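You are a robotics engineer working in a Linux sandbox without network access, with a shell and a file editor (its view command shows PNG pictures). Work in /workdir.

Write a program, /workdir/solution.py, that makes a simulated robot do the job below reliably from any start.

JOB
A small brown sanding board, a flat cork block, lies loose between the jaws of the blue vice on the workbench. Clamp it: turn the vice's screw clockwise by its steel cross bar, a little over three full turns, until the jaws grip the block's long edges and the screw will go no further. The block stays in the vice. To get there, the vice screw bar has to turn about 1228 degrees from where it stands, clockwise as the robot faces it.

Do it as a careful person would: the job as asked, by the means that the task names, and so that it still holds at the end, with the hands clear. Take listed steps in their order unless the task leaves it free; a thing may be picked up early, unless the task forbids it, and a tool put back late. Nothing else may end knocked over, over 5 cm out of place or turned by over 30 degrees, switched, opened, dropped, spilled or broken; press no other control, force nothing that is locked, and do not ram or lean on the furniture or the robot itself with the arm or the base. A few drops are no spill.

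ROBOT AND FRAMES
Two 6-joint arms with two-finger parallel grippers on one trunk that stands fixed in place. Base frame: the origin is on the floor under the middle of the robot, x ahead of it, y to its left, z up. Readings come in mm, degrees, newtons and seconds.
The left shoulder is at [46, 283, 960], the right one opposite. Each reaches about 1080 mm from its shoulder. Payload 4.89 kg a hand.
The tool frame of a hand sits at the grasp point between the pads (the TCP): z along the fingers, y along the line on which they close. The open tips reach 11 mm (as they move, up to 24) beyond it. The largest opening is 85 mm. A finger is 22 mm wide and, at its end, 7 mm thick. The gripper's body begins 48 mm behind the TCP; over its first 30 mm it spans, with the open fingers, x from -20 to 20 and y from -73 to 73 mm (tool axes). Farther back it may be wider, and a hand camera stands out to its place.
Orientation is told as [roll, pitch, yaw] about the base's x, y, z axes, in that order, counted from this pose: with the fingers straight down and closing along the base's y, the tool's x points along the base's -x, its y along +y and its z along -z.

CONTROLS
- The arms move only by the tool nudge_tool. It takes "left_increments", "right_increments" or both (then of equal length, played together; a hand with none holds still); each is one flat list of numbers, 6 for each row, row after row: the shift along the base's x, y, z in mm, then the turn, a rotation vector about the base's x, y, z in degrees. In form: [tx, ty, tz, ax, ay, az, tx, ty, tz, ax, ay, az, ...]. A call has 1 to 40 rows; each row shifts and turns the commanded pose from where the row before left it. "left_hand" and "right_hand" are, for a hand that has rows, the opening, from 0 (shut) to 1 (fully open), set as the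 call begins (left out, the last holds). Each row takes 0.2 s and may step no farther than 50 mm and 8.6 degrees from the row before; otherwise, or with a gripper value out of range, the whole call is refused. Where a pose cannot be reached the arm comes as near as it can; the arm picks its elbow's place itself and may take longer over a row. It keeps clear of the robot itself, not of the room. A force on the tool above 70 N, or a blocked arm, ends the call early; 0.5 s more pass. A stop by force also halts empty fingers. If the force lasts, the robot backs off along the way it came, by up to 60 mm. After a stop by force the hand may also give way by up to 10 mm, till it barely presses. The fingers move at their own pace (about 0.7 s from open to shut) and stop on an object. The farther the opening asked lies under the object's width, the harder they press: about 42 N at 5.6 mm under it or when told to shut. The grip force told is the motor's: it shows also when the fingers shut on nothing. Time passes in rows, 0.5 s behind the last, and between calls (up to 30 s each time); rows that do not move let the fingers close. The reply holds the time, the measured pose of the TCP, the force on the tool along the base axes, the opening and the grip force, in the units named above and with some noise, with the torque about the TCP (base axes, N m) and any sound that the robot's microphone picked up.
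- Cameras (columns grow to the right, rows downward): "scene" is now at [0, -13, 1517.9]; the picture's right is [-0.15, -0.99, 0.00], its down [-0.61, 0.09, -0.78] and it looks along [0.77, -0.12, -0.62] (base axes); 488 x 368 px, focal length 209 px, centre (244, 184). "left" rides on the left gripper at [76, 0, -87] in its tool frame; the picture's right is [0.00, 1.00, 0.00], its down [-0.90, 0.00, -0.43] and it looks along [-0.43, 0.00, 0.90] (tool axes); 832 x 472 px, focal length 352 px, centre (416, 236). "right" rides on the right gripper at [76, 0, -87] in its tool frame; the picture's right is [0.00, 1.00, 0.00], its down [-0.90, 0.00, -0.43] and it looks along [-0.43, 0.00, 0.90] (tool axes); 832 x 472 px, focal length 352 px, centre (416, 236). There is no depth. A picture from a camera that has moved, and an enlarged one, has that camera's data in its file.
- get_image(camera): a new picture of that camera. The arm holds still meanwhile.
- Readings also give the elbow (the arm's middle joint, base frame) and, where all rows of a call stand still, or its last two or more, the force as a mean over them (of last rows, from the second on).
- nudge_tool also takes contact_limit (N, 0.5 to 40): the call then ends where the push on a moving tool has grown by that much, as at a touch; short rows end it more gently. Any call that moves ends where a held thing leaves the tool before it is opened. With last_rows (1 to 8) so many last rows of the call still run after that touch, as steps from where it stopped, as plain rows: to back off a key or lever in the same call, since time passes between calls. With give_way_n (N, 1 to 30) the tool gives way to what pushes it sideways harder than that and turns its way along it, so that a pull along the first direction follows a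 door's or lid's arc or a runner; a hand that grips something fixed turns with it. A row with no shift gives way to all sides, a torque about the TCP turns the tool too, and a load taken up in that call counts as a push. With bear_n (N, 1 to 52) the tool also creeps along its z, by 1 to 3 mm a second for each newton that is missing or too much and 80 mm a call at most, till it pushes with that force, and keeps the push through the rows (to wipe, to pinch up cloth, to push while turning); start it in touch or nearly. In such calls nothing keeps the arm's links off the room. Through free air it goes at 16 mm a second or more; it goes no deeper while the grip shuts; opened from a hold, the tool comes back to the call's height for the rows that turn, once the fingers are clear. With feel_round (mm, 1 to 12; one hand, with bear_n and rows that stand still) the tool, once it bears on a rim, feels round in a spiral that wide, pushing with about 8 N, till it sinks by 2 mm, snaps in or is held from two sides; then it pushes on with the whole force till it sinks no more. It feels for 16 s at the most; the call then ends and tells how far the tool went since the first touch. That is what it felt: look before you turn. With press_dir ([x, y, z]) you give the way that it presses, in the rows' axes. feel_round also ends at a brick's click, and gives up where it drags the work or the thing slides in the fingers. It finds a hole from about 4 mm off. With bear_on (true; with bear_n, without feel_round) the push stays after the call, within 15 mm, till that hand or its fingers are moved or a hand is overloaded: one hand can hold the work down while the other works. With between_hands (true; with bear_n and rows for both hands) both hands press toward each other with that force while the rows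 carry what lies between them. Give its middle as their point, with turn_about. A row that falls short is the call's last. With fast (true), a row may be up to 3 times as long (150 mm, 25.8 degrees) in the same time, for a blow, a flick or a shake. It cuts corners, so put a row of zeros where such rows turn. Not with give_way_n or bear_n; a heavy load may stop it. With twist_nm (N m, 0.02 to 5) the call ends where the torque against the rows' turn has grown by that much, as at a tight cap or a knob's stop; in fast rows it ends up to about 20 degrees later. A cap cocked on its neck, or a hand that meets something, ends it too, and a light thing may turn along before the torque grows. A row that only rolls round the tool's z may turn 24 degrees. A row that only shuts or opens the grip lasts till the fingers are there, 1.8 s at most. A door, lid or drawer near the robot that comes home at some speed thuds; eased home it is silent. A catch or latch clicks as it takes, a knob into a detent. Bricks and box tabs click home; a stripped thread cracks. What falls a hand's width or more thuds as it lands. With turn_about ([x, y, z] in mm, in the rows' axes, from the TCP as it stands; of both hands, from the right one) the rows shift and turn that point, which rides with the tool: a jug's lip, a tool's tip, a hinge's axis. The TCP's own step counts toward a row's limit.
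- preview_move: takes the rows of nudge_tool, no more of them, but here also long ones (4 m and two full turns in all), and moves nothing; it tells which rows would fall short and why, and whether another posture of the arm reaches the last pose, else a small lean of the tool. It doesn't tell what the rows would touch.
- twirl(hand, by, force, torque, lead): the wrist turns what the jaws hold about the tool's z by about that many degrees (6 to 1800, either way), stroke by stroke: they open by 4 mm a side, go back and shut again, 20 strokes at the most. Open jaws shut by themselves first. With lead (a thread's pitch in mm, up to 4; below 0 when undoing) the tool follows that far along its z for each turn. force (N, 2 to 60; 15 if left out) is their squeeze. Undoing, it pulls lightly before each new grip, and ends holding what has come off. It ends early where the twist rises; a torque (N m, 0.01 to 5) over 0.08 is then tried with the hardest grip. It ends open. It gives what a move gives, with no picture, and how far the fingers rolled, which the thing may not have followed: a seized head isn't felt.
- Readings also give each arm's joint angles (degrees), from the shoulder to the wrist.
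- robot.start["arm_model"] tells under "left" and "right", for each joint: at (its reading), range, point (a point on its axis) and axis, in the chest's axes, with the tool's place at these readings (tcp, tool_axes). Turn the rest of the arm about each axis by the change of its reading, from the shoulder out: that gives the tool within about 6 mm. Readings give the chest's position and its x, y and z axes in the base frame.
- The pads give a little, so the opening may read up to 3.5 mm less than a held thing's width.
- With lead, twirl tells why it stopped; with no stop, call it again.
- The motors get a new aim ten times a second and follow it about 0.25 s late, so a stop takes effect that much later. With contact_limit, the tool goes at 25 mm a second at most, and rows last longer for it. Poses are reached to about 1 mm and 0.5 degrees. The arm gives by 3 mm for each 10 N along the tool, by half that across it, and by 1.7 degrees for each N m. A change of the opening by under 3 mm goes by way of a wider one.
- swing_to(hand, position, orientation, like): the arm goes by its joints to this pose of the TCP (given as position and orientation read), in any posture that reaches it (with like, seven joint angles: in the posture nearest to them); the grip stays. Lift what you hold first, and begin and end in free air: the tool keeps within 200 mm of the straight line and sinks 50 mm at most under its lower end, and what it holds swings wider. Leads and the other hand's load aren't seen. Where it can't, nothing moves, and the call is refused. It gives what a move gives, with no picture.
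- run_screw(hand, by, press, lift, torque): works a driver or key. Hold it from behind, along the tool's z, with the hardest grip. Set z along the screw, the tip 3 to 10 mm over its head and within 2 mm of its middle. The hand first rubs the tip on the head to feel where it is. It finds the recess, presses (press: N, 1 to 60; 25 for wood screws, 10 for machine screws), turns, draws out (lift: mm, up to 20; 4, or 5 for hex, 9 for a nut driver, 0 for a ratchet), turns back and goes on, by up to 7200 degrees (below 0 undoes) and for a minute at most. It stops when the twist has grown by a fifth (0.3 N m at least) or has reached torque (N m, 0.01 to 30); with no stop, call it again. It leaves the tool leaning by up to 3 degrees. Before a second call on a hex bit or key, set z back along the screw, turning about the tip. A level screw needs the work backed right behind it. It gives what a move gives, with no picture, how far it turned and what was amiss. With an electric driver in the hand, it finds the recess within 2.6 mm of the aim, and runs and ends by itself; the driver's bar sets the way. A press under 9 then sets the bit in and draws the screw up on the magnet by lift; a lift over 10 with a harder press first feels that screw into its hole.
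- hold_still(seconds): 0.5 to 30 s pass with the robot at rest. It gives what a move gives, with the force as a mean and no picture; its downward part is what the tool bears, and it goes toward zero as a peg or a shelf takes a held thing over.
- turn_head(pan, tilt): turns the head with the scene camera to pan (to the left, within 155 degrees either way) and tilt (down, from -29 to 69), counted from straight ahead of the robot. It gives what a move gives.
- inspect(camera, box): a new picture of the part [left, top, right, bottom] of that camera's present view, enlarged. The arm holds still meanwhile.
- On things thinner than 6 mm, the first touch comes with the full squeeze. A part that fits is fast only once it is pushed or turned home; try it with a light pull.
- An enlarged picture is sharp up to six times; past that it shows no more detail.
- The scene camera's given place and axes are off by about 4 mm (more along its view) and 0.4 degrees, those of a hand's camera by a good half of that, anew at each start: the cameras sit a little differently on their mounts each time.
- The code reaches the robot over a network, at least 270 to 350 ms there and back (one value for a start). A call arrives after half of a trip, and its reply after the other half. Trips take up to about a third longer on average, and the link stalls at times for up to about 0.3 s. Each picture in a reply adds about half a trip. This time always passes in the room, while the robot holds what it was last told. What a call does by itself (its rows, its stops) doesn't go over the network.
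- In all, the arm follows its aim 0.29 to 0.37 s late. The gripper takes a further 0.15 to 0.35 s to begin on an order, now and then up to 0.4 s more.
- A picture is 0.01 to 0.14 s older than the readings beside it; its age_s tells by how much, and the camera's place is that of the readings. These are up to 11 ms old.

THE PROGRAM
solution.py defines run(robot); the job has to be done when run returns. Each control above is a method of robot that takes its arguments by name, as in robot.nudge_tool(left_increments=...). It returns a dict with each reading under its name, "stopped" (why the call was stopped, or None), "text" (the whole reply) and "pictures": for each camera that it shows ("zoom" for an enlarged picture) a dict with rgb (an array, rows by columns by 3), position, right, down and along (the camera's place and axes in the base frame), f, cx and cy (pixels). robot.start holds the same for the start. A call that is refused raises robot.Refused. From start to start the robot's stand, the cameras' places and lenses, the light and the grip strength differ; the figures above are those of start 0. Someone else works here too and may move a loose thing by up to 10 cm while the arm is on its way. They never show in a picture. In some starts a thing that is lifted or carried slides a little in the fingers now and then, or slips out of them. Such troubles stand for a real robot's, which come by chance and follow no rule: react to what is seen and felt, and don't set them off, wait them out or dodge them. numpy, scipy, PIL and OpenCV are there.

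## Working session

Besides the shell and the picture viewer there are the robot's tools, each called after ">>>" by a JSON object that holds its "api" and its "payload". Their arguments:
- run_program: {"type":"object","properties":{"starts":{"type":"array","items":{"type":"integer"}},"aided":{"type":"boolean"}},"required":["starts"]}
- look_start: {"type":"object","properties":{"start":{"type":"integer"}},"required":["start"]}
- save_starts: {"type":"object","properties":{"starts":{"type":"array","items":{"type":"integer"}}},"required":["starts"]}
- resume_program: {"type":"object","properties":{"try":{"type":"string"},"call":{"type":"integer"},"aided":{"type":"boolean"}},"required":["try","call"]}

Start 0 reads:
clock: 0.0
left_position: [586.3, 232.7, 1085.1]
left_orientation: [0.0, 0.0, 0.0]
left_force: [0.1, 0.6, 0.7]
left_torque: [0.0, 0.03, 0.01]
left_gripper_width: 85.2
left_grasp_force: 0.0
left_joint angles: [5.7, 7.3, 0.0, 90.7, 98.0, 90.0, 5.7]
left_elbow: [112.8, 405.1, 1383.8]
right_position: [520.4, -207.2, 1105.0]
right_orientation: [0.0, 0.0, 0.0]
right_force: [0.0, 0.1, 0.8]
right_torque: [0.03, 0.0, 0.0]
right_gripper_width: 84.9
right_grasp_force: 0.1
right_joint angles: [9.5, -0.1, 0.0, 95.6, 95.5, 89.9, 9.5]
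right_elbow: [58.2, -412.3, 1384.2]
chest position: [-0.2, -0.1, 959.9]
chest axes: [[1.0, -0.0002, 0.0], [0.0002, 1.0, 0.0], [0.0, 0.0, 1.0]]
head pan, tilt: [-8.6, 38.5]
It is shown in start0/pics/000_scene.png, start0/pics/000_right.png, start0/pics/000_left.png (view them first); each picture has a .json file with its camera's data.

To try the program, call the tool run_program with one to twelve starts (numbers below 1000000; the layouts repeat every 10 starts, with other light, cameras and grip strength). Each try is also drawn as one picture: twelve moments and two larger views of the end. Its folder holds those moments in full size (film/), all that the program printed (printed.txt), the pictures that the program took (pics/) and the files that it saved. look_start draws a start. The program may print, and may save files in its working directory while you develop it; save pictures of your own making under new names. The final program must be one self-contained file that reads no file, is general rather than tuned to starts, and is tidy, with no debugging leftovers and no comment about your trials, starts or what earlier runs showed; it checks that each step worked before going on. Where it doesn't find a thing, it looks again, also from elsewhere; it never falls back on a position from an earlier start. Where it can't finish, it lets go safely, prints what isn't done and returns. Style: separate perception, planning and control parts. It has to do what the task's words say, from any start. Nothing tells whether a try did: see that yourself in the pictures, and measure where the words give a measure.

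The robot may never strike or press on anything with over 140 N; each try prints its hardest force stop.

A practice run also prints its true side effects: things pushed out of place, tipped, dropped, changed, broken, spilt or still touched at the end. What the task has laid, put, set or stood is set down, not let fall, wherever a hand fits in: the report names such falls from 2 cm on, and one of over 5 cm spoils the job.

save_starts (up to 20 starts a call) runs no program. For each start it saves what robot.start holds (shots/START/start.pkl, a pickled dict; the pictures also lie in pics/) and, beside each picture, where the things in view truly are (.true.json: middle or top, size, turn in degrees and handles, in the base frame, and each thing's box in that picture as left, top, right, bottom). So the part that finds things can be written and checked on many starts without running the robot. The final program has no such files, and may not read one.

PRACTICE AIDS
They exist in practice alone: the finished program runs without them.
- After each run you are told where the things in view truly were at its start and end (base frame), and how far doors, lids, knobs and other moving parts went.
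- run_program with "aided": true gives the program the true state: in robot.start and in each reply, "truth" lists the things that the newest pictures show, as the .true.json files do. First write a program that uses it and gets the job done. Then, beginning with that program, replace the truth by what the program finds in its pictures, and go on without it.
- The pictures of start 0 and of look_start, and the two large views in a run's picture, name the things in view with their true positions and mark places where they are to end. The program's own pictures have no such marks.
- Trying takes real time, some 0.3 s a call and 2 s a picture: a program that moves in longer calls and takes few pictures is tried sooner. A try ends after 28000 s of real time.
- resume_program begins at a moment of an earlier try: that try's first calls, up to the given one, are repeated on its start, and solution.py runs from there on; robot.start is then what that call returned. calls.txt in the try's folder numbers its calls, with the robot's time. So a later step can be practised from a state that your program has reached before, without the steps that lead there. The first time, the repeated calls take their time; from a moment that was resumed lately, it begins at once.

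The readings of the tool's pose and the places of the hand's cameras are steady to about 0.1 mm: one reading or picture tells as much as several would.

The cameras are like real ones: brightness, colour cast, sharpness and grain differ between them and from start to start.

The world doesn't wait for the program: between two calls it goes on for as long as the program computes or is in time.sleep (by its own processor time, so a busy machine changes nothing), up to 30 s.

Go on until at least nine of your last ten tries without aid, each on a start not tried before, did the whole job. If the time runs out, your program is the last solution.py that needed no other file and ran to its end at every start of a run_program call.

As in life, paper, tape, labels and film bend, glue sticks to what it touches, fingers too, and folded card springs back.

```bash
cd /workdir; ls -laR . | head -50; cat start0/pics/*.json; nproc; python3 --version
```

```text
.:
total 16
drwxr-xr-x  4 agent agent 4096 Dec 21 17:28 .
drwxr-xr-x 22 root  root  4096 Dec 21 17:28 ..
drwxr-xr-x  2 agent agent 4096 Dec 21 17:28 pics
drwxr-xr-x  3 agent agent 4096 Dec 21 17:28 start0

./pics:
total 8
drwxr-xr-x 2 agent agent 4096 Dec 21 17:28 .
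drwxr-xr-x 4 agent agent 4096 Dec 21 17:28 ..

./start0:
total 12
drwxr-xr-x 3 agent agent 4096 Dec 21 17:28 .
drwxr-xr-x 4 agent agent 4096 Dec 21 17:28 ..
drwxr-xr-x 2 agent agent 4096 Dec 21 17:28 pics

./start0/pics:
total 1256
drwxr-xr-x 2 agent agent   4096 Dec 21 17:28 .
drwxr-xr-x 3 agent agent   4096 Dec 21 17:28 ..
-rw-r--r-- 1 agent agent    192 Jan  1  1970 000_left.json
-rw-r--r-- 1 agent agent 463561 Jan  1  1970 000_left.png
-rw-r--r-- 1 agent agent    192 Jan  1  1970 000_right.json
-rw-r--r-- 1 agent agent 516156 Jan  1  1970 000_right.png
-rw-r--r-- 1 agent agent    195 Jan  1  1970 000_scene.json
-rw-r--r-- 1 agent agent 278203 Jan  1  1970 000_scene.png
{"position": [510.5, 232.6, 1172.7], "right": [0.0024, 1.0, -0.0], "down": [0.9022, -0.0021, 0.4313], "along": [0.4313, -0.0011, -0.9022], "f": 352.2, "cx": 416.0, "cy": 236.0, "age_s": 0.043}{"position": [445.4, -207.8, 1191.9], "right": [0.0021, 1.0, 0.0009], "down": [0.9025, -0.0023, 0.4306], "along": [0.4306, -0.0, -0.9025], "f": 352.2, "cx": 416.0, "cy": 236.0, "age_s": 0.033}{"position": [0.0, -13.0, 1517.9], "right": [-0.1498, -0.9887, 0.0], "down": [-0.6148, 0.0931, -0.7831], "along": [0.7743, -0.1173, -0.6219], "f": 209.3, "cx": 244.0, "cy": 184.0, "age_s": 0.041}2
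Python 3.13.15
```

View /workdir/start0/pics/000_scene.png

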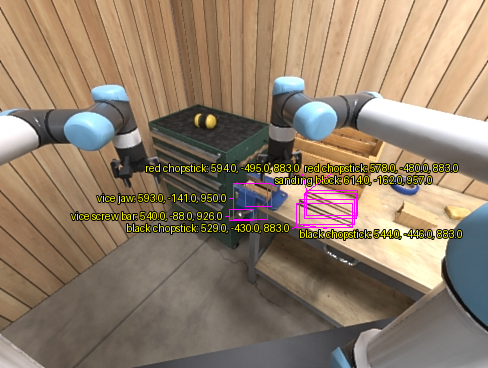

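View /workdir/start0/pics/000_right.png

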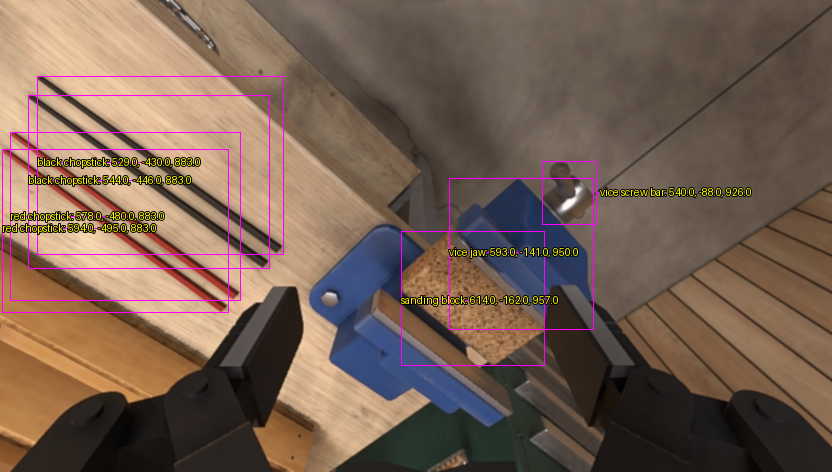

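View /workdir/start0/pics/000_left.png

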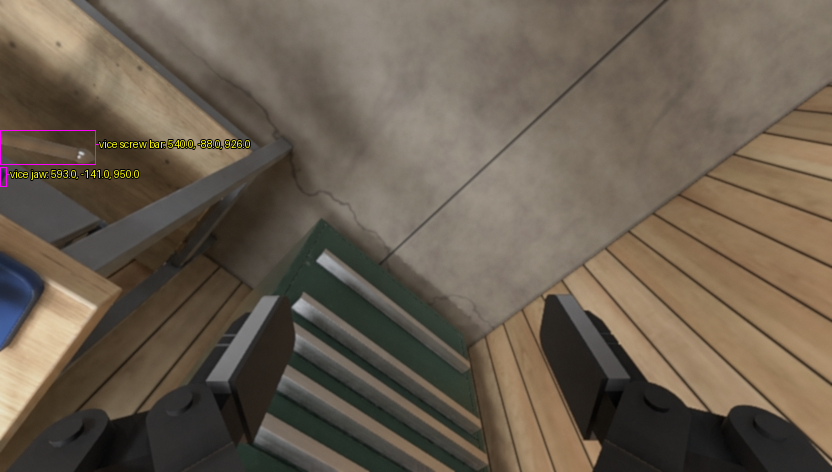

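>>> {"api": "save_starts", "payload": {"starts": [0,1,2,3,4,5,6,7,8,9,10,11,12,13,14,15,16,17,18,19]}}

```text
shots/0: start.pkl, pics/000_scene.true.json, pics/000_right.true.json, pics/000_left.true.json
shots/1: start.pkl, pics/000_scene.true.json, pics/000_right.true.json, pics/000_left.true.json
shots/2: start.pkl, pics/000_scene.true.json, pics/000_right.true.json, pics/000_left.true.json
shots/3: start.pkl, pics/000_scene.true.json, pics/000_right.true.json, pics/000_left.true.json
shots/4: start.pkl, pics/000_scene.true.json, pics/000_right.true.json, pics/000_left.true.json
shots/5: start.pkl, pics/000_scene.true.json, pics/000_right.true.json, pics/000_left.true.json
shots/6: start.pkl, pics/000_scene.true.json, pics/000_right.true.json, pics/000_left.true.json
shots/7: start.pkl, pics/000_scene.true.json, pics/000_right.true.json, pics/000_left.true.json
shots/8: start.pkl, pics/000_scene.true.json, pics/000_right.true.json, pics/000_left.true.json
shots/9: start.pkl, pics/000_scene.true.json, pics/000_right.true.json, pics/000_left.true.json
shots/10: start.pkl, pics/000_scene.true.json, pics/000_right.true.json, pics/000_left.true.json
shots/11: start.pkl, pics/000_scene.true.json, pics/000_right.true.json, pics/000_left.true.json
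shots/12: start.pkl, pics/000_scene.true.json, pics/000_right.true.json, pics/000_left.true.json
shots/13: start.pkl, pics/000_scene.true.json, pics/000_right.true.json, pics/000_left.true.json
shots/14: start.pkl, pics/000_scene.true.json, pics/000_right.true.json, pics/000_left.true.json
shots/15: start.pkl, pics/000_scene.true.json, pics/000_right.true.json, pics/000_left.true.json
shots/16: start.pkl, pics/000_scene.true.json, pics/000_right.true.json, pics/000_left.true.json
shots/17: start.pkl, pics/000_scene.true.json, pics/000_right.true.json, pics/000_left.true.json
shots/18: start.pkl, pics/000_scene.true.json, pics/000_right.true.json, pics/000_left.true.json
shots/19: start.pkl, pics/000_scene.true.json, pics/000_right.true.json, pics/000_left.true.json
```

>>> {"api": "look_start", "payload": {"start": 1}}

```text
clock: 0.0
left_position: [465.5, 312.1, 1159.7]
left_orientation: [0.0, 0.0, 0.0]
left_force: [-0.7, 0.8, -0.1]
left_torque: [0.0, 0.0, 0.01]
left_gripper_width: 85.2
left_grasp_force: 0.0
left_joint angles: [-3.7, -12.7, 0.0, 98.7, 86.0, 90.0, -3.8]
left_elbow: [-32.9, 407.2, 1372.2]
right_position: [534.7, -168.4, 1143.6]
right_orientation: [0.0, 0.0, 0.0]
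right_force: [-0.9, 0.3, 0.2]
right_torque: [0.02, -0.01, 0.03]
right_gripper_width: 85.3
right_grasp_force: 0.0
right_joint angles: [13.5, 3.8, 0.0, 85.9, 89.8, 90.0, 13.5]
right_elbow: [87.5, -407.0, 1384.0]
chest position: [0.0, -0.1, 960.2]
chest axes: [[1.0, -0.0002, 0.0], [0.0002, 1.0, 0.0], [0.0, 0.0, 1.0]]
head pan, tilt: [7.7, 48.8]
pictures: runs/002_start1/pics/000_scene.png, runs/002_start1/pics/000_right.png, runs/002_start1/pics/000_left.png
```

```bash
cd /workdir; cat shots/0/pics/000_scene.true.json; echo; cat shots/0/pics/000_right.true.json; echo; python3 -c "
import pickle,pprint,numpy as np
s=pickle.load(open('shots/0/start.pkl','rb'))
for k,v in s.items():
    if k=='pictures':
        for c,p in v.items(): print(c,{a:(b if a!='rgb' else b.shape) for a,b in p.items()})
    else: print(k,':');pprint.pprint(v,width=200)
"
```

```text
{"time_s": 0.0, "things": [{"name": "vice screw bar", "centre": [540.0, -88.0, 926.0], "handles": [[539.0, -87.0, 926.0]], "moves": "turns", "axis": [-0.71, 0.71, 0.0], "pivot": [552.0, -99.0, 926.0], "now": 3828.0, "shut_open": [0.0, 200.0], "box": [229, 209, 253, 220]}, {"name": "sanding block", "centre": [614.0, -162.0, 957.0], "size": [110.0, 62.0, 30.0], "yaw": 45.0, "tilt": 0, "foot_top_z": [942.0, 972.0], "box": [245, 183, 271, 206]}, {"name": "vice jaw", "centre": [593.0, -141.0, 950.0], "moves": "slides", "axis": [-0.71, 0.71, 0.0], "now": 63.8, "shut_open": [0.0, 80.0], "box": [233, 183, 267, 219]}, {"name": "black chopstick", "centre": [529.0, -430.0, 883.0], "size": [230.0, 7.0, 7.0], "yaw": -133.0, "tilt": 0, "foot_top_z": [880.0, 887.0], "box": [296, 203, 352, 227]}, {"name": "black chopstick", "centre": [544.0, -446.0, 883.0], "size": [230.0, 7.0, 7.0], "yaw": -134.0, "tilt": 0, "foot_top_z": [880.0, 887.0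], "box": [299, 199, 354, 224]}, {"name": "red chopstick", "centre": [578.0, -480.0, 883.0], "size": [230.0, 7.0, 7.0], "yaw": -137.0, "tilt": 0, "foot_top_z": [880.0, 887.0], "box": [304, 193, 356, 218]}, {"name": "red chopstick", "centre": [594.0, -495.0, 883.0], "size": [230.0, 7.0, 7.0], "yaw": -138.0, "tilt": 0, "foot_top_z": [880.0, 887.0], "box": [306, 190, 357, 215]}]}
{"time_s": 0.0, "things": [{"name": "vice screw bar", "centre": [540.0, -88.0, 926.0], "handles": [[539.0, -87.0, 926.0]], "moves": "turns", "axis": [-0.71, 0.71, 0.0], "pivot": [552.0, -99.0, 926.0], "now": 3828.0, "shut_open": [0.0, 200.0], "box": [542, 161, 596, 224]}, {"name": "sanding block", "centre": [614.0, -162.0, 957.0], "size": [110.0, 62.0, 30.0], "yaw": 45.0, "tilt": 0, "foot_top_z": [942.0, 972.0], "box": [401, 231, 544, 365]}, {"name": "vice jaw", "centre": [593.0, -141.0, 950.0], "moves": "slides", "axis": [-0.71, 0.71, 0.0], "now": 63.8, "shut_open": [0.0, 80.0], "box": [449, 178, 593, 329]}, {"name": "black chopstick", "centre": [529.0, -430.0, 883.0], "size": [230.0, 7.0, 7.0], "yaw": -133.0, "tilt": 0, "foot_top_z": [880.0, 887.0], "box": [37, 76, 283, 254]}, {"name": "black chopstick", "centre": [544.0, -446.0, 883.0], "size": [230.0, 7.0, 7.0], "yaw": -134.0, "tilt": 0, "foot_top_z": [880.0, 887.0], "box": [28, 95, 269, 268]}, {"name": "red chopstick", "centre": [578.0, -480.0, 883.0], "size": [230.0, 7.0, 7.0], "yaw": -137.0, "tilt": 0, "foot_top_z": [880.0, 887.0], "box": [10, 132, 240, 300]}, {"name": "red chopstick", "centre": [594.0, -495.0, 883.0], "size": [230.0, 7.0, 7.0], "yaw": -138.0, "tilt": 0, "foot_top_z": [880.0, 887.0], "box": [2, 149, 228, 312]}]}
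stopped :
None
text :
('clock: 0.0\n'
 'left_position: [586.3, 232.7, 1085.1]\n'
 'left_orientation: [0.0, 0.0, 0.0]\n'
 'left_force: [0.1, 0.6, 0.7]\n'
 'left_torque: [0.0, 0.03, 0.01]\n'
 'left_gripper_width: 85.2\n'
 'left_grasp_force: 0.0\n'
 'left_joint angles: [5.7, 7.3, 0.0, 90.7, 98.0, 90.0, 5.7]\n'
 'left_elbow: [112.8, 405.1, 1383.8]\n'
 'right_position: [520.4, -207.2, 1105.0]\n'
 'right_orientation: [0.0, 0.0, 0.0]\n'
 'right_force: [0.0, 0.1, 0.8]\n'
 'right_torque: [0.03, 0.0, 0.0]\n'
 'right_gripper_width: 84.9\n'
 'right_grasp_force: 0.1\n'
 'right_joint angles: [9.5, -0.1, 0.0, 95.6, 95.5, 89.9, 9.5]\n'
 'right_elbow: [58.2, -412.3, 1384.2]\n'
 'chest position: [-0.2, -0.1, 959.9]\n'
 'chest axes: [[1.0, -0.0002, 0.0], [0.0002, 1.0, 0.0], [0.0, 0.0, 1.0]]\n'
 'head pan, tilt: [-8.6, 38.5]')
clock :
0.0
left_position :
[586.3, 232.7, 1085.1]
left_orientation :
[0.0, 0.0, 0.0]
left_force :
[0.1, 0.6, 0.7]
left_torque :
[0.0, 0.03, 0.01]
left_gripper_width :
85.2
left_grasp_force :
0.0
left_joint angles :
[5.7, 7.3, 0.0, 90.7, 98.0, 90.0, 5.7]
left_elbow :
[112.8, 405.1, 1383.8]
right_position :
[520.4, -207.2, 1105.0]
right_orientation :
[0.0, 0.0, 0.0]
right_force :
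[0.0, 0.1, 0.8]
right_torque :
[0.03, 0.0, 0.0]
right_gripper_width :
84.9
right_grasp_force :
0.1
right_joint angles :
[9.5, -0.1, 0.0, 95.6, 95.5, 89.9, 9.5]
right_elbow :
[58.2, -412.3, 1384.2]
chest position :
[-0.2, -0.1, 959.9]
chest axes :
[[1.0, -0.0002, 0.0], [0.0002, 1.0, 0.0], [0.0, 0.0, 1.0]]
head pan, tilt :
[-8.6, 38.5]
scene {'position': array([   0. ,  -13. , 1517.9]), 'right': array([-0.1498, -0.9887,  0.    ]), 'down': array([-0.6148,  0.0931, -0.7831]), 'along': array([ 0.7743, -0.1173, -0.6219]), 'f': 209.3, 'cx': 244.0, 'cy': 184.0, 'age_s': 0.041, 'rgb': (368, 488, 3)}
right {'position': array([ 445.4, -207.8, 1191.9]), 'right': array([2.1e-03, 1.0e+00, 9.0e-04]), 'down': array([ 0.9025, -0.0023,  0.4306]), 'along': array([ 0.4306, -0.    , -0.9025]), 'f': 352.2, 'cx': 416.0, 'cy': 236.0, 'age_s': 0.033, 'rgb': (472, 832, 3)}
left {'position': array([ 510.5,  232.6, 1172.7]), 'right': array([ 0.0024,  1.    , -0.    ]), 'down': array([ 0.9022, -0.0021,  0.4313]), 'along': array([ 0.4313, -0.0011, -0.9022]), 'f': 352.2, 'cx': 416.0, 'cy': 236.0, 'age_s': 0.043, 'rgb': (472, 832, 3)}
arm_model :
{'left': {'at': [5.71, 7.3, 0.0, 90.68, 97.99, 90.0, 5.7],
          'axis': [[0.0, 0.0, -1.0], [0.0995, 0.995, 0.0], [0.0, 0.0, 0.0], [0.0995, 0.995, 0.0], [-0.0995, -0.995, 0.0], [0.995, -0.0995, 0.0003], [-0.0002, 0.0001, 1.0]],
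          'point': [[60.0, 420.0, 0.0], [46.3, 282.7, 0.0], [46.3, 282.7, 0.0], [113.0, 407.7, 421.6], [499.3, 369.0, 367.1], [486.7, 242.7, 367.1], [586.2, 232.7, 267.2]],
          'range': [[-170.0, 170.0], [-95.0, 112.0], [0.0, 0.0], [2.0, 164.0], [-66.0, 273.0], [-170.0, 170.0], [-175.0, 175.0]],
          'slides': [False, False, False, False, False, False, False],
          'tcp': [586.2, 232.7, 125.1],
          'tool_axes': [[-1.0, 0.0002, -0.0002], [0.0002, 1.0, -0.0001], [0.0002, -0.0001, -1.0]]},
 'right': {'at': [9.47, -0.09, 0.0, 95.65, 95.52, 89.95, 9.48],
           'axis': [[0.0, 0.0, 1.0], [-0.1646, 0.9864, 0.0], [0.0, 0.0, 0.0], [-0.1646, 0.9864, 0.0], [0.1646, -0.9864, 0.0], [-0.9864, -0.1646, 0.0006], [-0.0008, 0.0008, -1.0]],
           'point': [[60.0, -420.0, 0.0], [37.3, -283.9, 0.0], [37.3, -283.9, 0.0], [58.2, -413.2, 425.0], [443.0, -349.0, 387.1], [422.1, -223.7, 387.1], [520.7, -207.2, 287.0]],
           'range': [[-170.0, 170.0], [-95.0, 112.0], [0.0, 0.0], [2.0, 164.0], [-66.0, 273.0], [-170.0, 170.0], [-175.0, 175.0]],
           'slides': [False, False, False, False, False, False, False],
           'tcp': [520.6, -207.1, 144.9],
           'tool_axes': [[-1.0, 0.0, 0.0008], [0.0, 1.0, 0.0008], [-0.0008, 0.0008, -1.0]]}}
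```

```bash
cd /workdir; mkdir -p dev; cat > dev/mont.py <<'E'
import pickle,numpy as np,cv2
S=[pickle.load(open(f'shots/{i}/start.pkl','rb')) for i in range(20)]
def mont(ims,cols):
    while len(ims)%cols: ims.append(np.zeros_like(ims[0]))
    return np.vstack([np.hstack(ims[i:i+cols]) for i in range(0,len(ims),cols)])
ims=[]
for i in range(10):
    im=S[i]['pictures']['scene']['rgb'].copy(); cv2.putText(im,str(i),(5,25),0,1,(255,255,0),2); ims.append(im)
cv2.imwrite('dev/scene.png',mont(ims,4)[:,:,::-1])
E
python3 dev/mont.py
```

```text
(no output)
```

View /workdir/dev/scene.png

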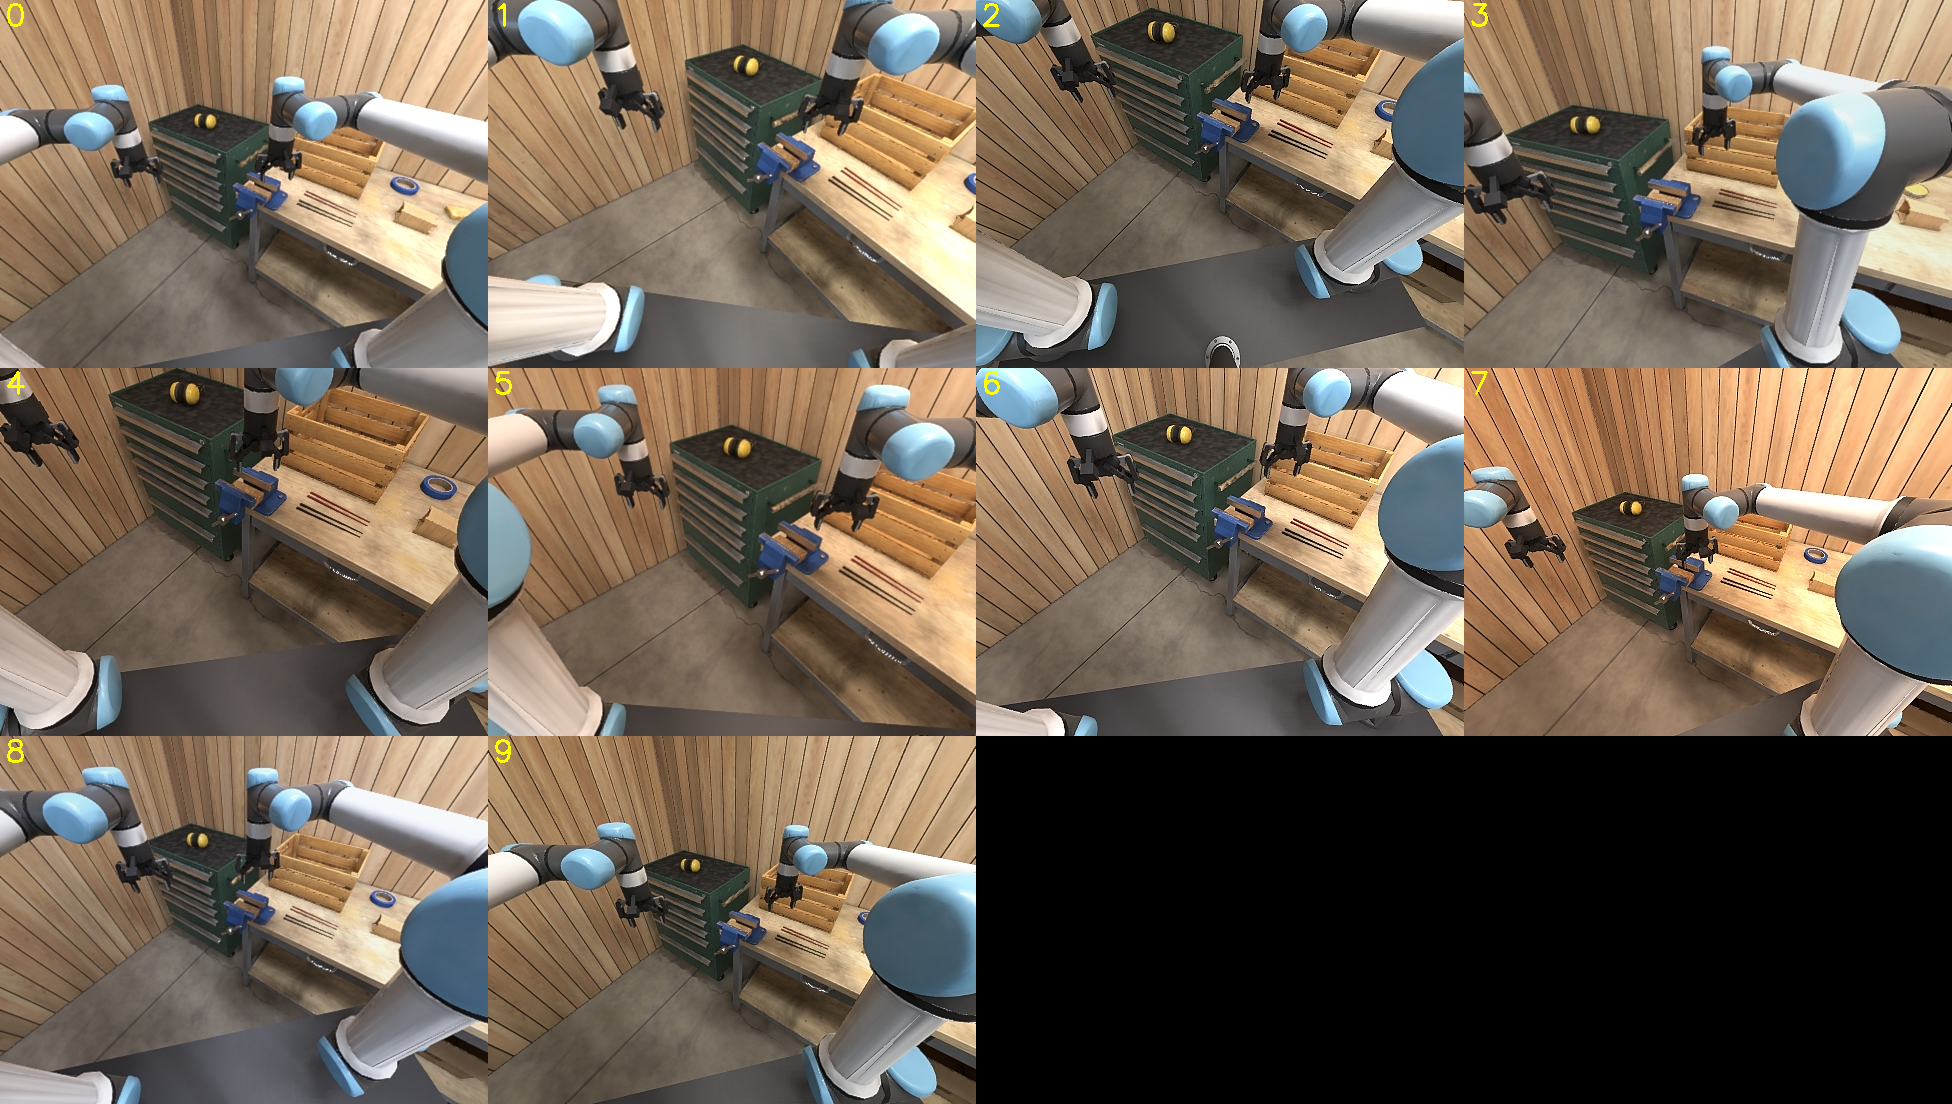

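```bash
cd /workdir; cat > dev/m2.py <<'E'
import pickle,numpy as np,cv2,json
from mont import S,mont
for i in range(20):
    T={t['name']:t for t in json.load(open(f'shots/{i}/pics/000_scene.true.json'))['things']}
    b=T['vice screw bar'];k=T.get('sanding block');j=T['vice jaw']
    print(i,b['centre'],b['handles'],b['axis'],b['pivot'],b['now'],'| blk',k['centre'],k['size'],k['yaw'],'| jaw',j['centre'],j['now'],S[i]['left_position'],S[i]['right_position'],S[i]['pictures']['scene']['f'],S[i]['pictures']['left']['f'],S[i]['pictures']['right']['f'])
ims=[]
for i in range(10):
    im=S[i]['pictures']['right']['rgb'].copy(); cv2.putText(im,str(i),(5,25),0,1,(255,255,0),2); ims.append(cv2.resize(im,None,fx=.75,fy=.75,interpolation=cv2.INTER_AREA))
cv2.imwrite('dev/right.png',mont(ims,3)[:,:,::-1])
E
PYTHONPATH=dev python3 dev/m2.py
```

```text
Traceback (most recent call last):
  File "/workdir/dev/m2.py", line 1, in <module>
    import pickle,numpy as np,cv2,json
ModuleNotFoundError: No module named 'cv2'
```

View /workdir/dev/right.png

```text
The path /workdir/dev/right.png does not exist. Please provide a valid path.
```

```bash
cd /workdir; echo $PYTHONPATH; python3 dev/m2.py
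```

```text
0 [540.0, -88.0, 926.0] [[539.0, -87.0, 926.0]] [-0.71, 0.71, 0.0] [552.0, -99.0, 926.0] 3828.0 | blk [614.0, -162.0, 957.0] [110.0, 62.0, 30.0] 45.0 | jaw [593.0, -141.0, 950.0] 63.8 [586.3, 232.7, 1085.1] [520.4, -207.2, 1105.0] 209.3 352.2 352.2
1 [540.0, -17.0, 926.0] [[539.0, -16.0, 926.0]] [-0.71, 0.71, 0.0] [552.0, -29.0, 926.0] 3828.0 | blk [614.0, -91.0, 957.0] [110.0, 62.0, 30.0] 45.0 | jaw [593.0, -70.0, 950.0] 63.8 [465.5, 312.1, 1159.7] [534.7, -168.4, 1143.6] 228.5 352.2 352.2
2 [505.0, -52.0, 926.0] [[504.0, -51.0, 926.0]] [-0.71, 0.71, 0.0] [516.0, -64.0, 926.0] 3828.0 | blk [579.0, -127.0, 957.0] [110.0, 62.0, 30.0] 45.0 | jaw [558.0, -105.0, 950.0] 63.8 [600.0, 249.5, 1106.4] [570.0, -255.0, 1057.0] 214.6 352.2 352.2
3 [540.0, -88.0, 926.0] [[539.0, -87.0, 926.0]] [-0.71, 0.71, 0.0] [552.0, -99.0, 926.0] 3828.0 | blk [614.0, -162.0, 957.0] [110.0, 62.0, 30.0] 45.0 | jaw [593.0, -141.0, 950.0] 63.8 [535.1, 166.6, 1123.1] [631.8, -362.5, 1108.7] 245.8 352.2 352.2
4 [540.0, -17.0, 926.0] [[539.0, -16.0, 926.0]] [-0.71, 0.71, 0.0] [552.0, -29.0, 926.0] 3828.0 | blk [614.0, -91.0, 957.0] [110.0, 62.0, 30.0] 45.0 | jaw [593.0, -70.0, 950.0] 63.8 [625.6, 399.0, 1113.8] [547.8, -117.7, 1101.1] 248.8 352.2 352.2
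5 [505.0, -52.0, 926.0] [[504.0, -51.0, 926.0]] [-0.71, 0.71, 0.0] [516.0, -64.0, 926.0] 3828.0 | blk [579.0, -127.0, 957.0] [110.0, 62.0, 30.0] 45.0 | jaw [558.0, -105.0, 950.0] 63.8 [616.7, 301.8, 1083.2] [514.3, -222.9, 1110.3] 251.1 352.2 352.2
6 [540.0, -88.0, 926.0] [[539.0, -87.0, 926.0]] [-0.71, 0.71, 0.0] [552.0, -99.0, 926.0] 3828.0 | blk [614.0, -162.0, 957.0] [110.0, 62.0, 30.0] 45.0 | jaw [593.0, -141.0, 950.0] 63.8 [527.8, 188.3, 1164.7] [621.9, -295.3, 1130.6] 230.1 352.2 352.2
7 [540.0, -17.0, 926.0] [[539.0, -16.0, 926.0]] [-0.71, 0.71, 0.0] [552.0, -29.0, 926.0] 3828.0 | blk [614.0, -91.0, 957.0] [110.0, 62.0, 30.0] 45.0 | jaw [593.0, -70.0, 950.0] 63.8 [662.5, 346.1, 1097.8] [539.1, -153.6, 1073.5] 197.7 352.2 352.2
8 [505.0, -52.0, 926.0] [[504.0, -51.0, 926.0]] [-0.71, 0.71, 0.0] [516.0, -64.0, 926.0] 3828.0 | blk [579.0, -127.0, 957.0] [110.0, 62.0, 30.0] 45.0 | jaw [558.0, -105.0, 950.0] 63.8 [529.1, 184.8, 1156.4] [536.8, -160.4, 1144.5] 185.8 352.2 352.2
9 [540.0, -88.0, 926.0] [[539.0, -87.0, 926.0]] [-0.71, 0.71, 0.0] [552.0, -99.0, 926.0] 3828.0 | blk [614.0, -162.0, 957.0] [110.0, 62.0, 30.0] 45.0 | jaw [593.0, -141.0, 950.0] 63.8 [535.5, 165.5, 1118.5] [584.1, -335.2, 1082.6] 188.5 352.2 352.2
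10 [540.0, -88.0, 926.0] [[539.0, -87.0, 926.0]] [-0.71, 0.71, 0.0] [552.0, -99.0, 926.0] 3828.0 | blk [614.0, -162.0, 957.0] [110.0, 62.0, 30.0] 45.0 | jaw [593.0, -141.0, 950.0] 63.8 [531.6, 177.9, 1084.7] [517.2, -215.5, 1120.4] 211.9 352.2 352.2
11 [540.0, -17.0, 926.0] [[539.0, -16.0, 926.0]] [-0.71, 0.71, 0.0] [552.0, -29.0, 926.0] 3828.0 | blk [614.0, -91.0, 957.0] [110.0, 62.0, 30.0] 45.0 | jaw [593.0, -70.0, 950.0] 63.8 [505.1, 242.5, 1141.3] [536.1, -164.1, 1130.5] 196.1 352.2 352.2
12 [505.0, -52.0, 926.0] [[504.0, -51.0, 926.0]] [-0.71, 0.71, 0.0] [516.0, -64.0, 926.0] 3828.0 | blk [579.0, -127.0, 957.0] [110.0, 62.0, 30.0] 45.0 | jaw [558.0, -105.0, 950.0] 63.8 [535.4, 287.5, 1070.5] [592.2, -244.6, 1091.2] 191.2 352.2 352.2
13 [540.0, -88.0, 926.0] [[539.0, -87.0, 926.0]] [-0.71, 0.71, 0.0] [552.0, -99.0, 926.0] 3828.0 | blk [614.0, -162.0, 957.0] [110.0, 62.0, 30.0] 45.0 | jaw [593.0, -141.0, 950.0] 63.8 [535.4, 166.4, 1161.7] [501.4, -250.3, 1158.6] 240.1 352.2 352.2
14 [540.0, -17.0, 926.0] [[539.0, -16.0, 926.0]] [-0.71, 0.71, 0.0] [552.0, -29.0, 926.0] 3828.0 | blk [614.0, -91.0, 957.0] [110.0, 62.0, 30.0] 45.0 | jaw [593.0, -70.0, 950.0] 63.8 [562.0, 355.9, 1118.1] [639.1, -181.5, 1075.0] 205.4 352.2 352.2
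15 [505.0, -52.0, 926.0] [[504.0, -51.0, 926.0]] [-0.71, 0.71, 0.0] [516.0, -64.0, 926.0] 3828.0 | blk [579.0, -127.0, 957.0] [110.0, 62.0, 30.0] 45.0 | jaw [558.0, -105.0, 950.0] 63.8 [521.7, 204.8, 1138.6] [580.8, -253.4, 1071.1] 186.7 352.2 352.2
16 [540.0, -88.0, 926.0] [[539.0, -87.0, 926.0]] [-0.71, 0.71, 0.0] [552.0, -99.0, 926.0] 3828.0 | blk [614.0, -162.0, 957.0] [110.0, 62.0, 30.0] 45.0 | jaw [593.0, -141.0, 950.0] 63.8 [542.0, 142.6, 1114.0] [522.6, -201.4, 1098.4] 203.5 352.2 352.2
17 [540.0, -17.0, 926.0] [[539.0, -16.0, 926.0]] [-0.71, 0.71, 0.0] [552.0, -29.0, 926.0] 3828.0 | blk [614.0, -91.0, 957.0] [110.0, 62.0, 30.0] 45.0 | jaw [593.0, -70.0, 950.0] 63.8 [493.9, 264.9, 1150.2] [540.8, -148.4, 1147.4] 201.3 352.2 352.2
18 [505.0, -52.0, 926.0] [[504.0, -51.0, 926.0]] [-0.71, 0.71, 0.0] [516.0, -64.0, 926.0] 3828.0 | blk [579.0, -127.0, 957.0] [110.0, 62.0, 30.0] 45.0 | jaw [558.0, -105.0, 950.0] 63.8 [653.3, 371.6, 1058.3] [549.5, -263.0, 1114.9] 235.4 352.2 352.2
19 [540.0, -88.0, 926.0] [[539.0, -87.0, 926.0]] [-0.71, 0.71, 0.0] [552.0, -99.0, 926.0] 3828.0 | blk [614.0, -162.0, 957.0] [110.0, 62.0, 30.0] 45.0 | jaw [593.0, -141.0, 950.0] 63.8 [615.8, 161.2, 1080.2] [522.2, -202.9, 1141.6] 189.8 352.2 352.2
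```

View /workdir/dev/right.png

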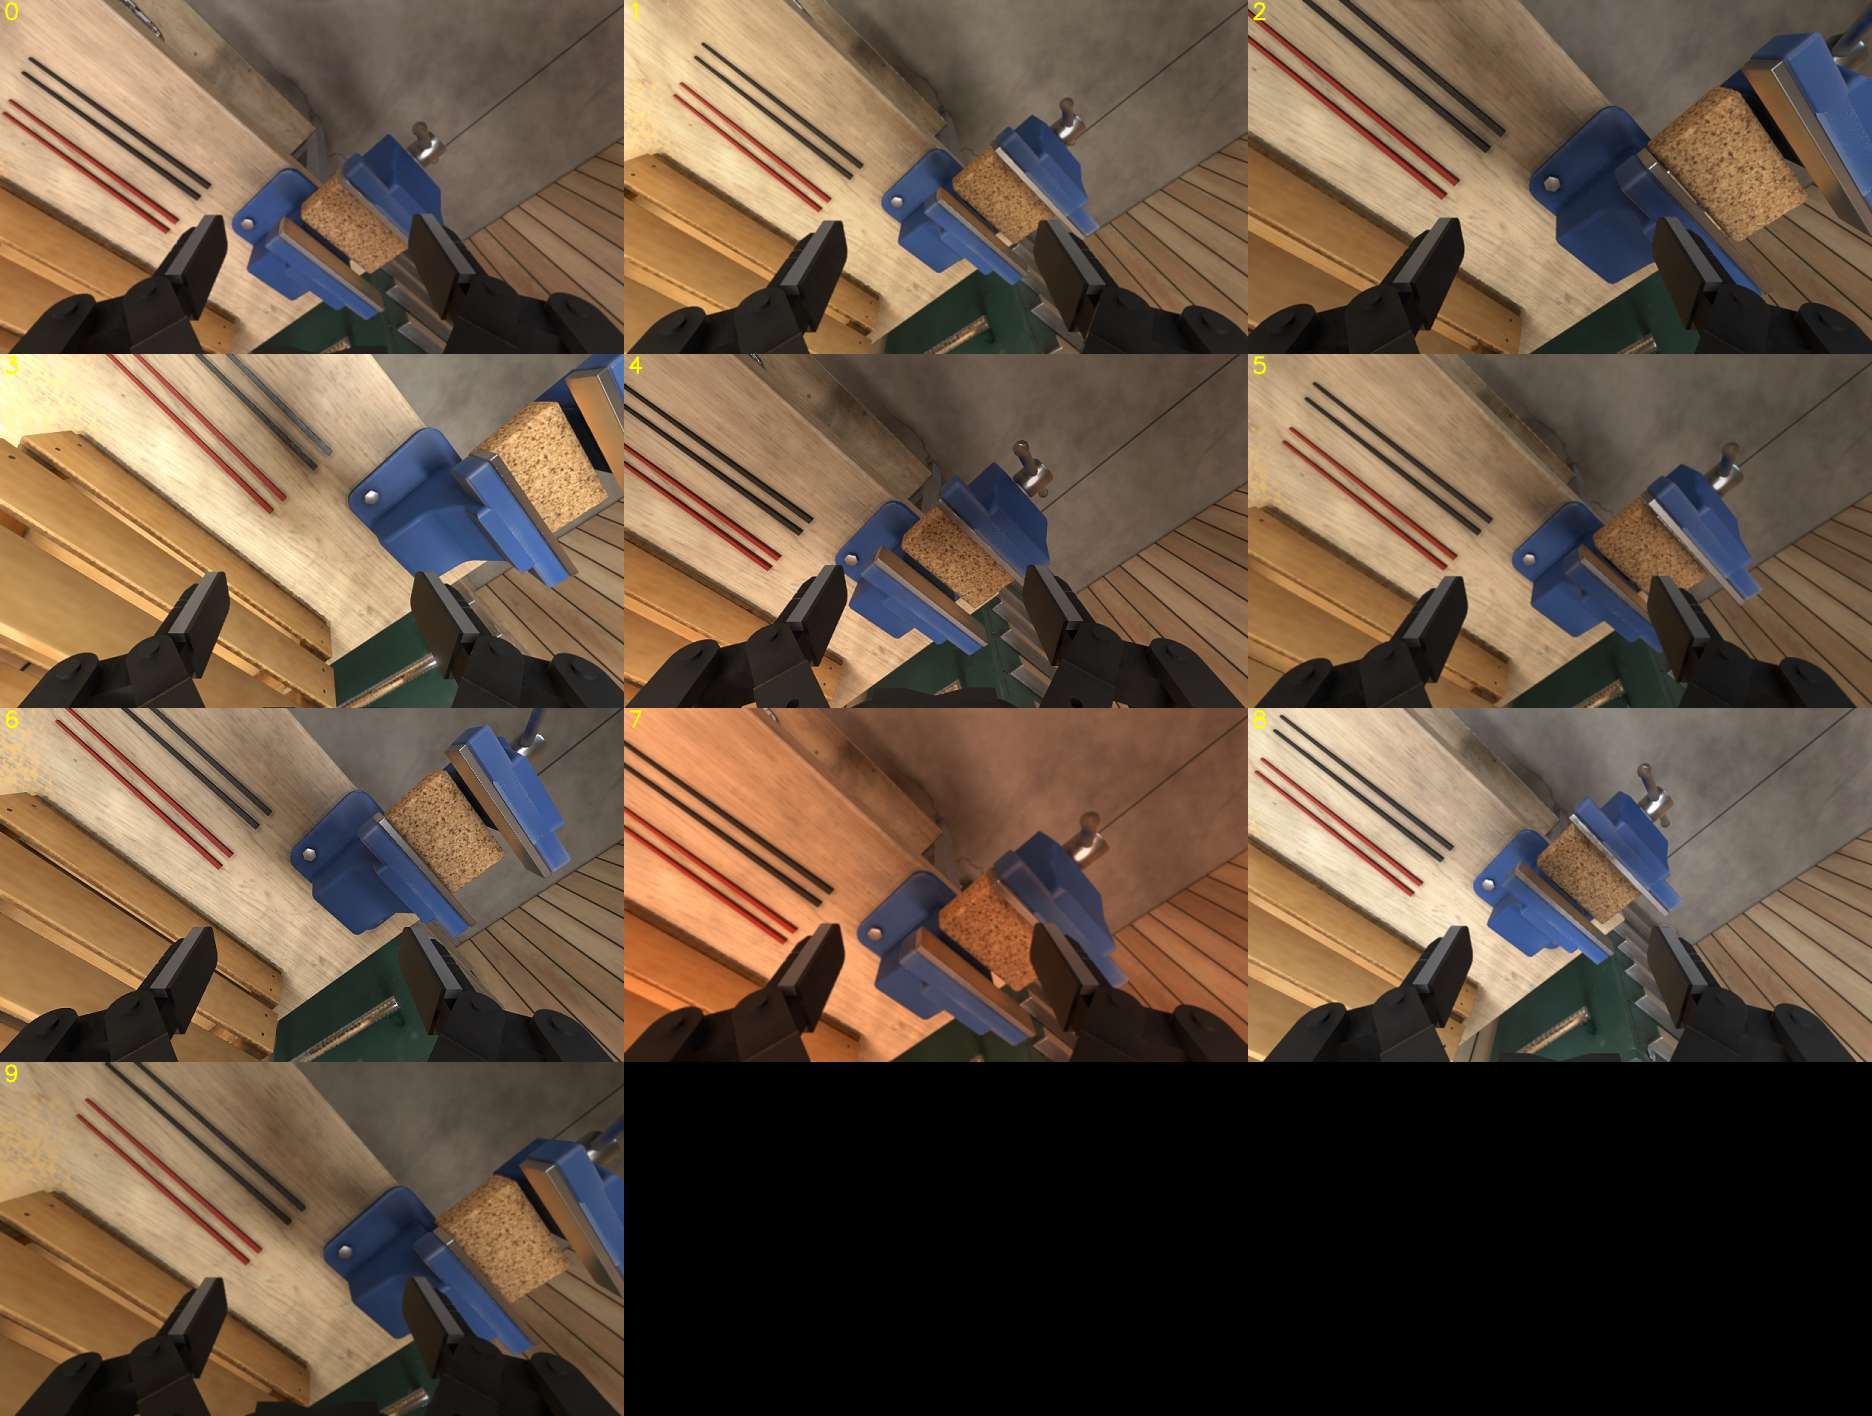

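```bash
cd /workdir; cat > dev/lib.py <<'E'
import numpy as np, cv2, pickle, math
from scipy.spatial.transform import Rotation as Rot
R0=np.diag([-1.,1.,-1.])
UP=np.array([0,0,1.])
def unit(v): v=np.asarray(v,float); return v/np.linalg.norm(v)
def pose(r,h): return np.array(r[h+'_position'],float), Rot.from_euler('xyz',r[h+'_orientation'],degrees=True).as_matrix()@R0
def rotv(ax,deg): return Rot.from_rotvec(unit(ax)*np.radians(deg)).as_matrix()
def frame(z,x):
    z=unit(z); x=unit(x-z*(z@x)); return np.column_stack([x,np.cross(z,x),z])
class A:
    def __init__(s,robot): s.robot=robot; s.r=robot.start; s.n=0
    def rows(s,h,rows,**k):
        s.r=s.robot.nudge_tool(**{h+'_increments':[float(v) for r in rows for v in r]},**k); return s.r
    def go(s,h,p,R,step=40,astep=7,**k):
        p0,Rc=pose(s.r,h); d=p-p0; rv=np.degrees(Rot.from_matrix(R@Rc.T).as_rotvec())
        n=max(1,int(np.ceil(max(np.linalg.norm(d)/step,np.linalg.norm(rv)/astep))))
        rows=[np.r_[d,rv]/n]*n
        for i in range(0,n,40): s.rows(h,rows[i:i+40],**k)
        p1,R1=pose(s.r,h)
        print('go',h,np.round(p1-p,1),round(np.degrees(Rot.from_matrix(R@R1.T).magnitude()),2),s.r['stopped'],s.r[h+'_joint angles'],s.r['clock'])
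    def pic(s,cam,name,box=None):
        r=s.robot.get_image(camera=cam) if box is None else s.robot.inspect(camera=cam,box=box)
        p=r['pictures'][cam if box is None else 'zoom']
        pickle.dump(dict(p),open(name+'.pkl','wb')); return r
CAM=np.array([76,0,-87.]); ALONG=unit([-0.431,0,0.902]); DOWN=unit([-0.902,0,-0.431])
def cam_pose(eye,target,down):
    al=unit(target-eye); dn=unit(down-al*(al@down)); rt=np.cross(dn,al)
    R=np.column_stack([rt,dn,al])@np.column_stack([[0,1,0],DOWN,ALONG]).T
    return eye-R@CAM,R
E
cat dev/lib.py > solution.py; cat >> solution.py <<'E'
def run(robot):
    a=A(robot)
    T=robot.start['truth']; print(T)
    T=T['things'] if isinstance(T,dict) else T
    b=[t for t in T if t['name']=='vice screw bar'][0]
    c=np.array(b['centre']); n=unit(b['axis'])
    p,R=cam_pose(c-n*40+UP*260,c-n*40,np.array([1.,0,0]))
    a.go('right',p,R); r=a.pic('right','top'); print(r['text']); print(r.keys())
    a.pic('right','topz',[266,150,566,320])
    R=frame(-n,-UP)
    a.go('left',c+n*200+UP*100,R)
    a.go('left',c+n*120,R); print(a.r['text']); print(a.r.keys(), a.r['pictures'].keys())
    a.pic('left','front')
    a.go('left',c+n*60,R)
    a.pic('left','front2')
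    a.pic('left','front2z',[266,100,566,370])
    a.go('left',c+n*60,rotv(n,90)@R)
    a.pic('left','front3')
    a.pic('left','front3z',[266,100,566,370])
    p,R=cam_pose(c+n*200,c,UP)
    a.go('left',p,R)
    a.pic('left','front4')
    a.pic('left','front4z',[216,36,616,436])
    a.pic('scene','scene')
E
```

```text
(no output)
```

>>> {"api": "run_program", "payload": {"starts": [0], "aided": true}}

```text
start 0: the program ran to its end; ended at 22 s after 16 calls; force stops 0; side effects: none; picture: runs/003_start0/film.png
truly, at the start (base frame, mm): vice screw bar middle [540.0, -88.0, 926.0], turned to 3828.0 degrees (shut 0.0, open 200.0); sanding block middle [614.0, -162.0, 957.0], turned 45.0 degrees; vice jaw middle [593.0, -141.0, 950.0], slid to 63.8 (shut 0.0, open 80.0); black chopstick middle [529.0, -430.0, 883.0], turned -133.0 degrees; black chopstick middle [544.0, -446.0, 883.0], turned -134.0 degrees; red chopstick middle [578.0, -480.0, 883.0], turned -137.0 degrees; red chopstick middle [594.0, -495.0, 883.0], turned -138.0 degrees
truly, at the end (base frame, mm): vice screw bar middle [540.0, -88.0, 926.0], turned to 3828.0 degrees (shut 0.0, open 200.0); sanding block middle [614.0, -162.0, 957.0], turned 45.0 degrees; vice jaw middle [593.0, -141.0, 950.0], slid to 63.8 (shut 0.0, open 80.0); black chopstick middle [529.0, -430.0, 883.0], turned -133.0 degrees; black chopstick middle [544.0, -446.0, 883.0], turned -134.0 degrees; red chopstick middle [578.0, -480.0, 883.0], turned -137.0 degrees; red chopstick middle [594.0, -495.0, 883.0], turned -138.0 degrees
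truly, parts that move: vice screw bar turns from 0 (shut) to 200 (open) degrees: 3828 at the start, 3828 to 3828 on the way, 3828 at the end; vice jaw slides from 0 (shut) to 80 (open) mm: 63.8 at the start, 63.8 to 63.8 on the way, 63.8 at the end
lt': 0, 'foot_top_z': [880.0, 887.0]}, {'name': 'black chopstick', 'centre': [544.0, -446.0, 883.0], 'size': [230.0, 7.0, 7.0], 'yaw': -134.0, 'tilt': 0, 'foot_top_z': [880.0, 887.0]}, {'name': 'red chopstick', 'centre': [578.0, -480.0, 883.0], 'size': [230.0, 7.0, 7.0], 'yaw': -137.0, 'tilt': 0, 'foot_top_z': [880.0, 887.0]}, {'name': 'red chopstick', 'centre': [594.0, -495.0, 883.0], 'size': [230.0, 7.0, 7.0], 'yaw': -138.0, 'tilt': 0, 'foot_top_z': [880.0, 887.0]}]
go right [-1.2  0.3 -0.3] 0.27 None [14.5, 30.6, 0.0, 58.1, 63.7, 84.0, 13.1] 1.9
taken
dict_keys(['stopped', 'text', 'taken', 'truth', 'pictures'])
go left [-1.2 -0.6  1.9] 0.22 None [18.1, 32.0, 0.0, 148.9, 270.8, 62.9, 0.0] 7.0
go left [-32.8  32.1  60.3] 0.36 None [21.4, 41.4, 0.0, 141.9, 273.1, 66.2, 0.0] 8.4
clock: 8.4
left_position: [422.3, 29.0, 986.3]
left_orientation: [-29.8, -89.7, -15.4]
left_force: [-0.3, 0.4, 0.8]
left_torque: [-0.02, -0.01, 0.0]
left_gripper_width: 85.2
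left_grasp_force: 0.0
left_joint angles: [21.4, 41.4, 0.0, 141.9, 273.1, 66.2, 0.0]
left_elbow: [317.9, 310.3, 1276.6]
left hand out of reach, approached as far as the arm can: row 2 (row 2: joint 4 at its end (1 is at the shoulder); short by 11.0 mm and 1.0 degrees)
right_position: [598.4, -116.8, 1074.7]
right_orientation: [-0.1, 25.6, 0.0]
right_force: [-0.5, -0.7, 0.3]
right_torque: [0.02, 0.0, -0.01]
right_gripper_width: 84.9
right_grasp_force: 0.1
right_joint angles: [14.4, 30.5, 0.0, 58.1, 63.7, 84.0, 13.0]
right_elbow: [267.3, -358.2, 1324.8]
left joints allow a turn about the tool's z of: [170.0, -170.0]
chest position: [-0.2, -0.1, 959.9]
chest axes: [[1.0, -0.0001, 0.0], [0.0001, 1.0, 0.0], [0.0, 0.0, 1.0]]
head pan, tilt: [-8.6, 38.5]
dict_keys(['stopped', 'text', 'clock', 'left_position', 'left_orientation', 'left_force', 'left_torque', 'left_gripper_width', 'left_grasp_force', 'left_joint angles', 'left_elbow', 'left hand out of reach, approached as far as the arm can', 'right_position', 'right_orientation', 'right_force', 'right_torque', 'right_gripper_width', 'right_grasp_force', 'right_joint angles', 'right_elbow', "left joints allow a turn about the tool's z of", 'chest position', 'chest axes', 'head pan, tilt', 'truth', 'pictures']) dict_keys([])
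go left [-0.3 -0.9 -0.8] 0.28 None [28.4, 52.9, 0.0, 122.0, 264.6, 73.6, 0.1] 10.7
go left [ 1.9  0.6 -0.1] 0.25 None [28.0, 52.8, 0.0, 121.9, 264.6, 73.2, 89.8] 15.2
go left [-0.6 -0.4  0.3] 0.31 None [28.1, 26.3, 0.0, 133.5, 223.1, 74.8, -7.8] 20.0
```

```bash
cd /workdir; ls -R runs/003_start0 | head -70; cat runs/003_start0/calls.txt | cut -c1-200
```

```text
runs/003_start0:
calls.txt
film
film.png
front.pkl
front2.pkl
front2z.pkl
front3.pkl
front3z.pkl
front4.pkl
front4z.pkl
pics
printed.txt
scene.pkl
solution.py
top.pkl
topz.pkl

runs/003_start0/film:
00_0s.png
01_0s.png
02_7s.png
03_7s.png
04_15s.png
05_15s.png
06_21s.png
07_21s.png
08_21s.png
09_21s.png
10_22s.png
11_22s.png

runs/003_start0/pics:
000_left.json
000_left.png
000_right.json
000_right.png
000_scene.json
000_scene.png
002_right.json
002_right.png
003_zoom.json
003_zoom.png
007_left.json
007_left.png
009_left.json
009_left.png
010_zoom.json
010_zoom.png
013_left.json
013_left.png
014_zoom.json
014_zoom.png
016_left.json
016_left.png
017_zoom.json
017_zoom.png
019_scene.json
019_scene.png
1 1.9 s nudge_tool
2 2.2 s get_image
3 2.8 s inspect
4 7.0 s nudge_tool
5 8.4 s nudge_tool
6 8.7 s get_image
7 10.7 s nudge_tool
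8 11.0 s get_image
9 11.6 s inspect
10 15.2 s nudge_tool
11 15.6 s get_image
12 16.0 s inspect
13 20.0 s nudge_tool
14 20.3 s get_image
15 20.8 s inspect
16 21.3 s get_image
```

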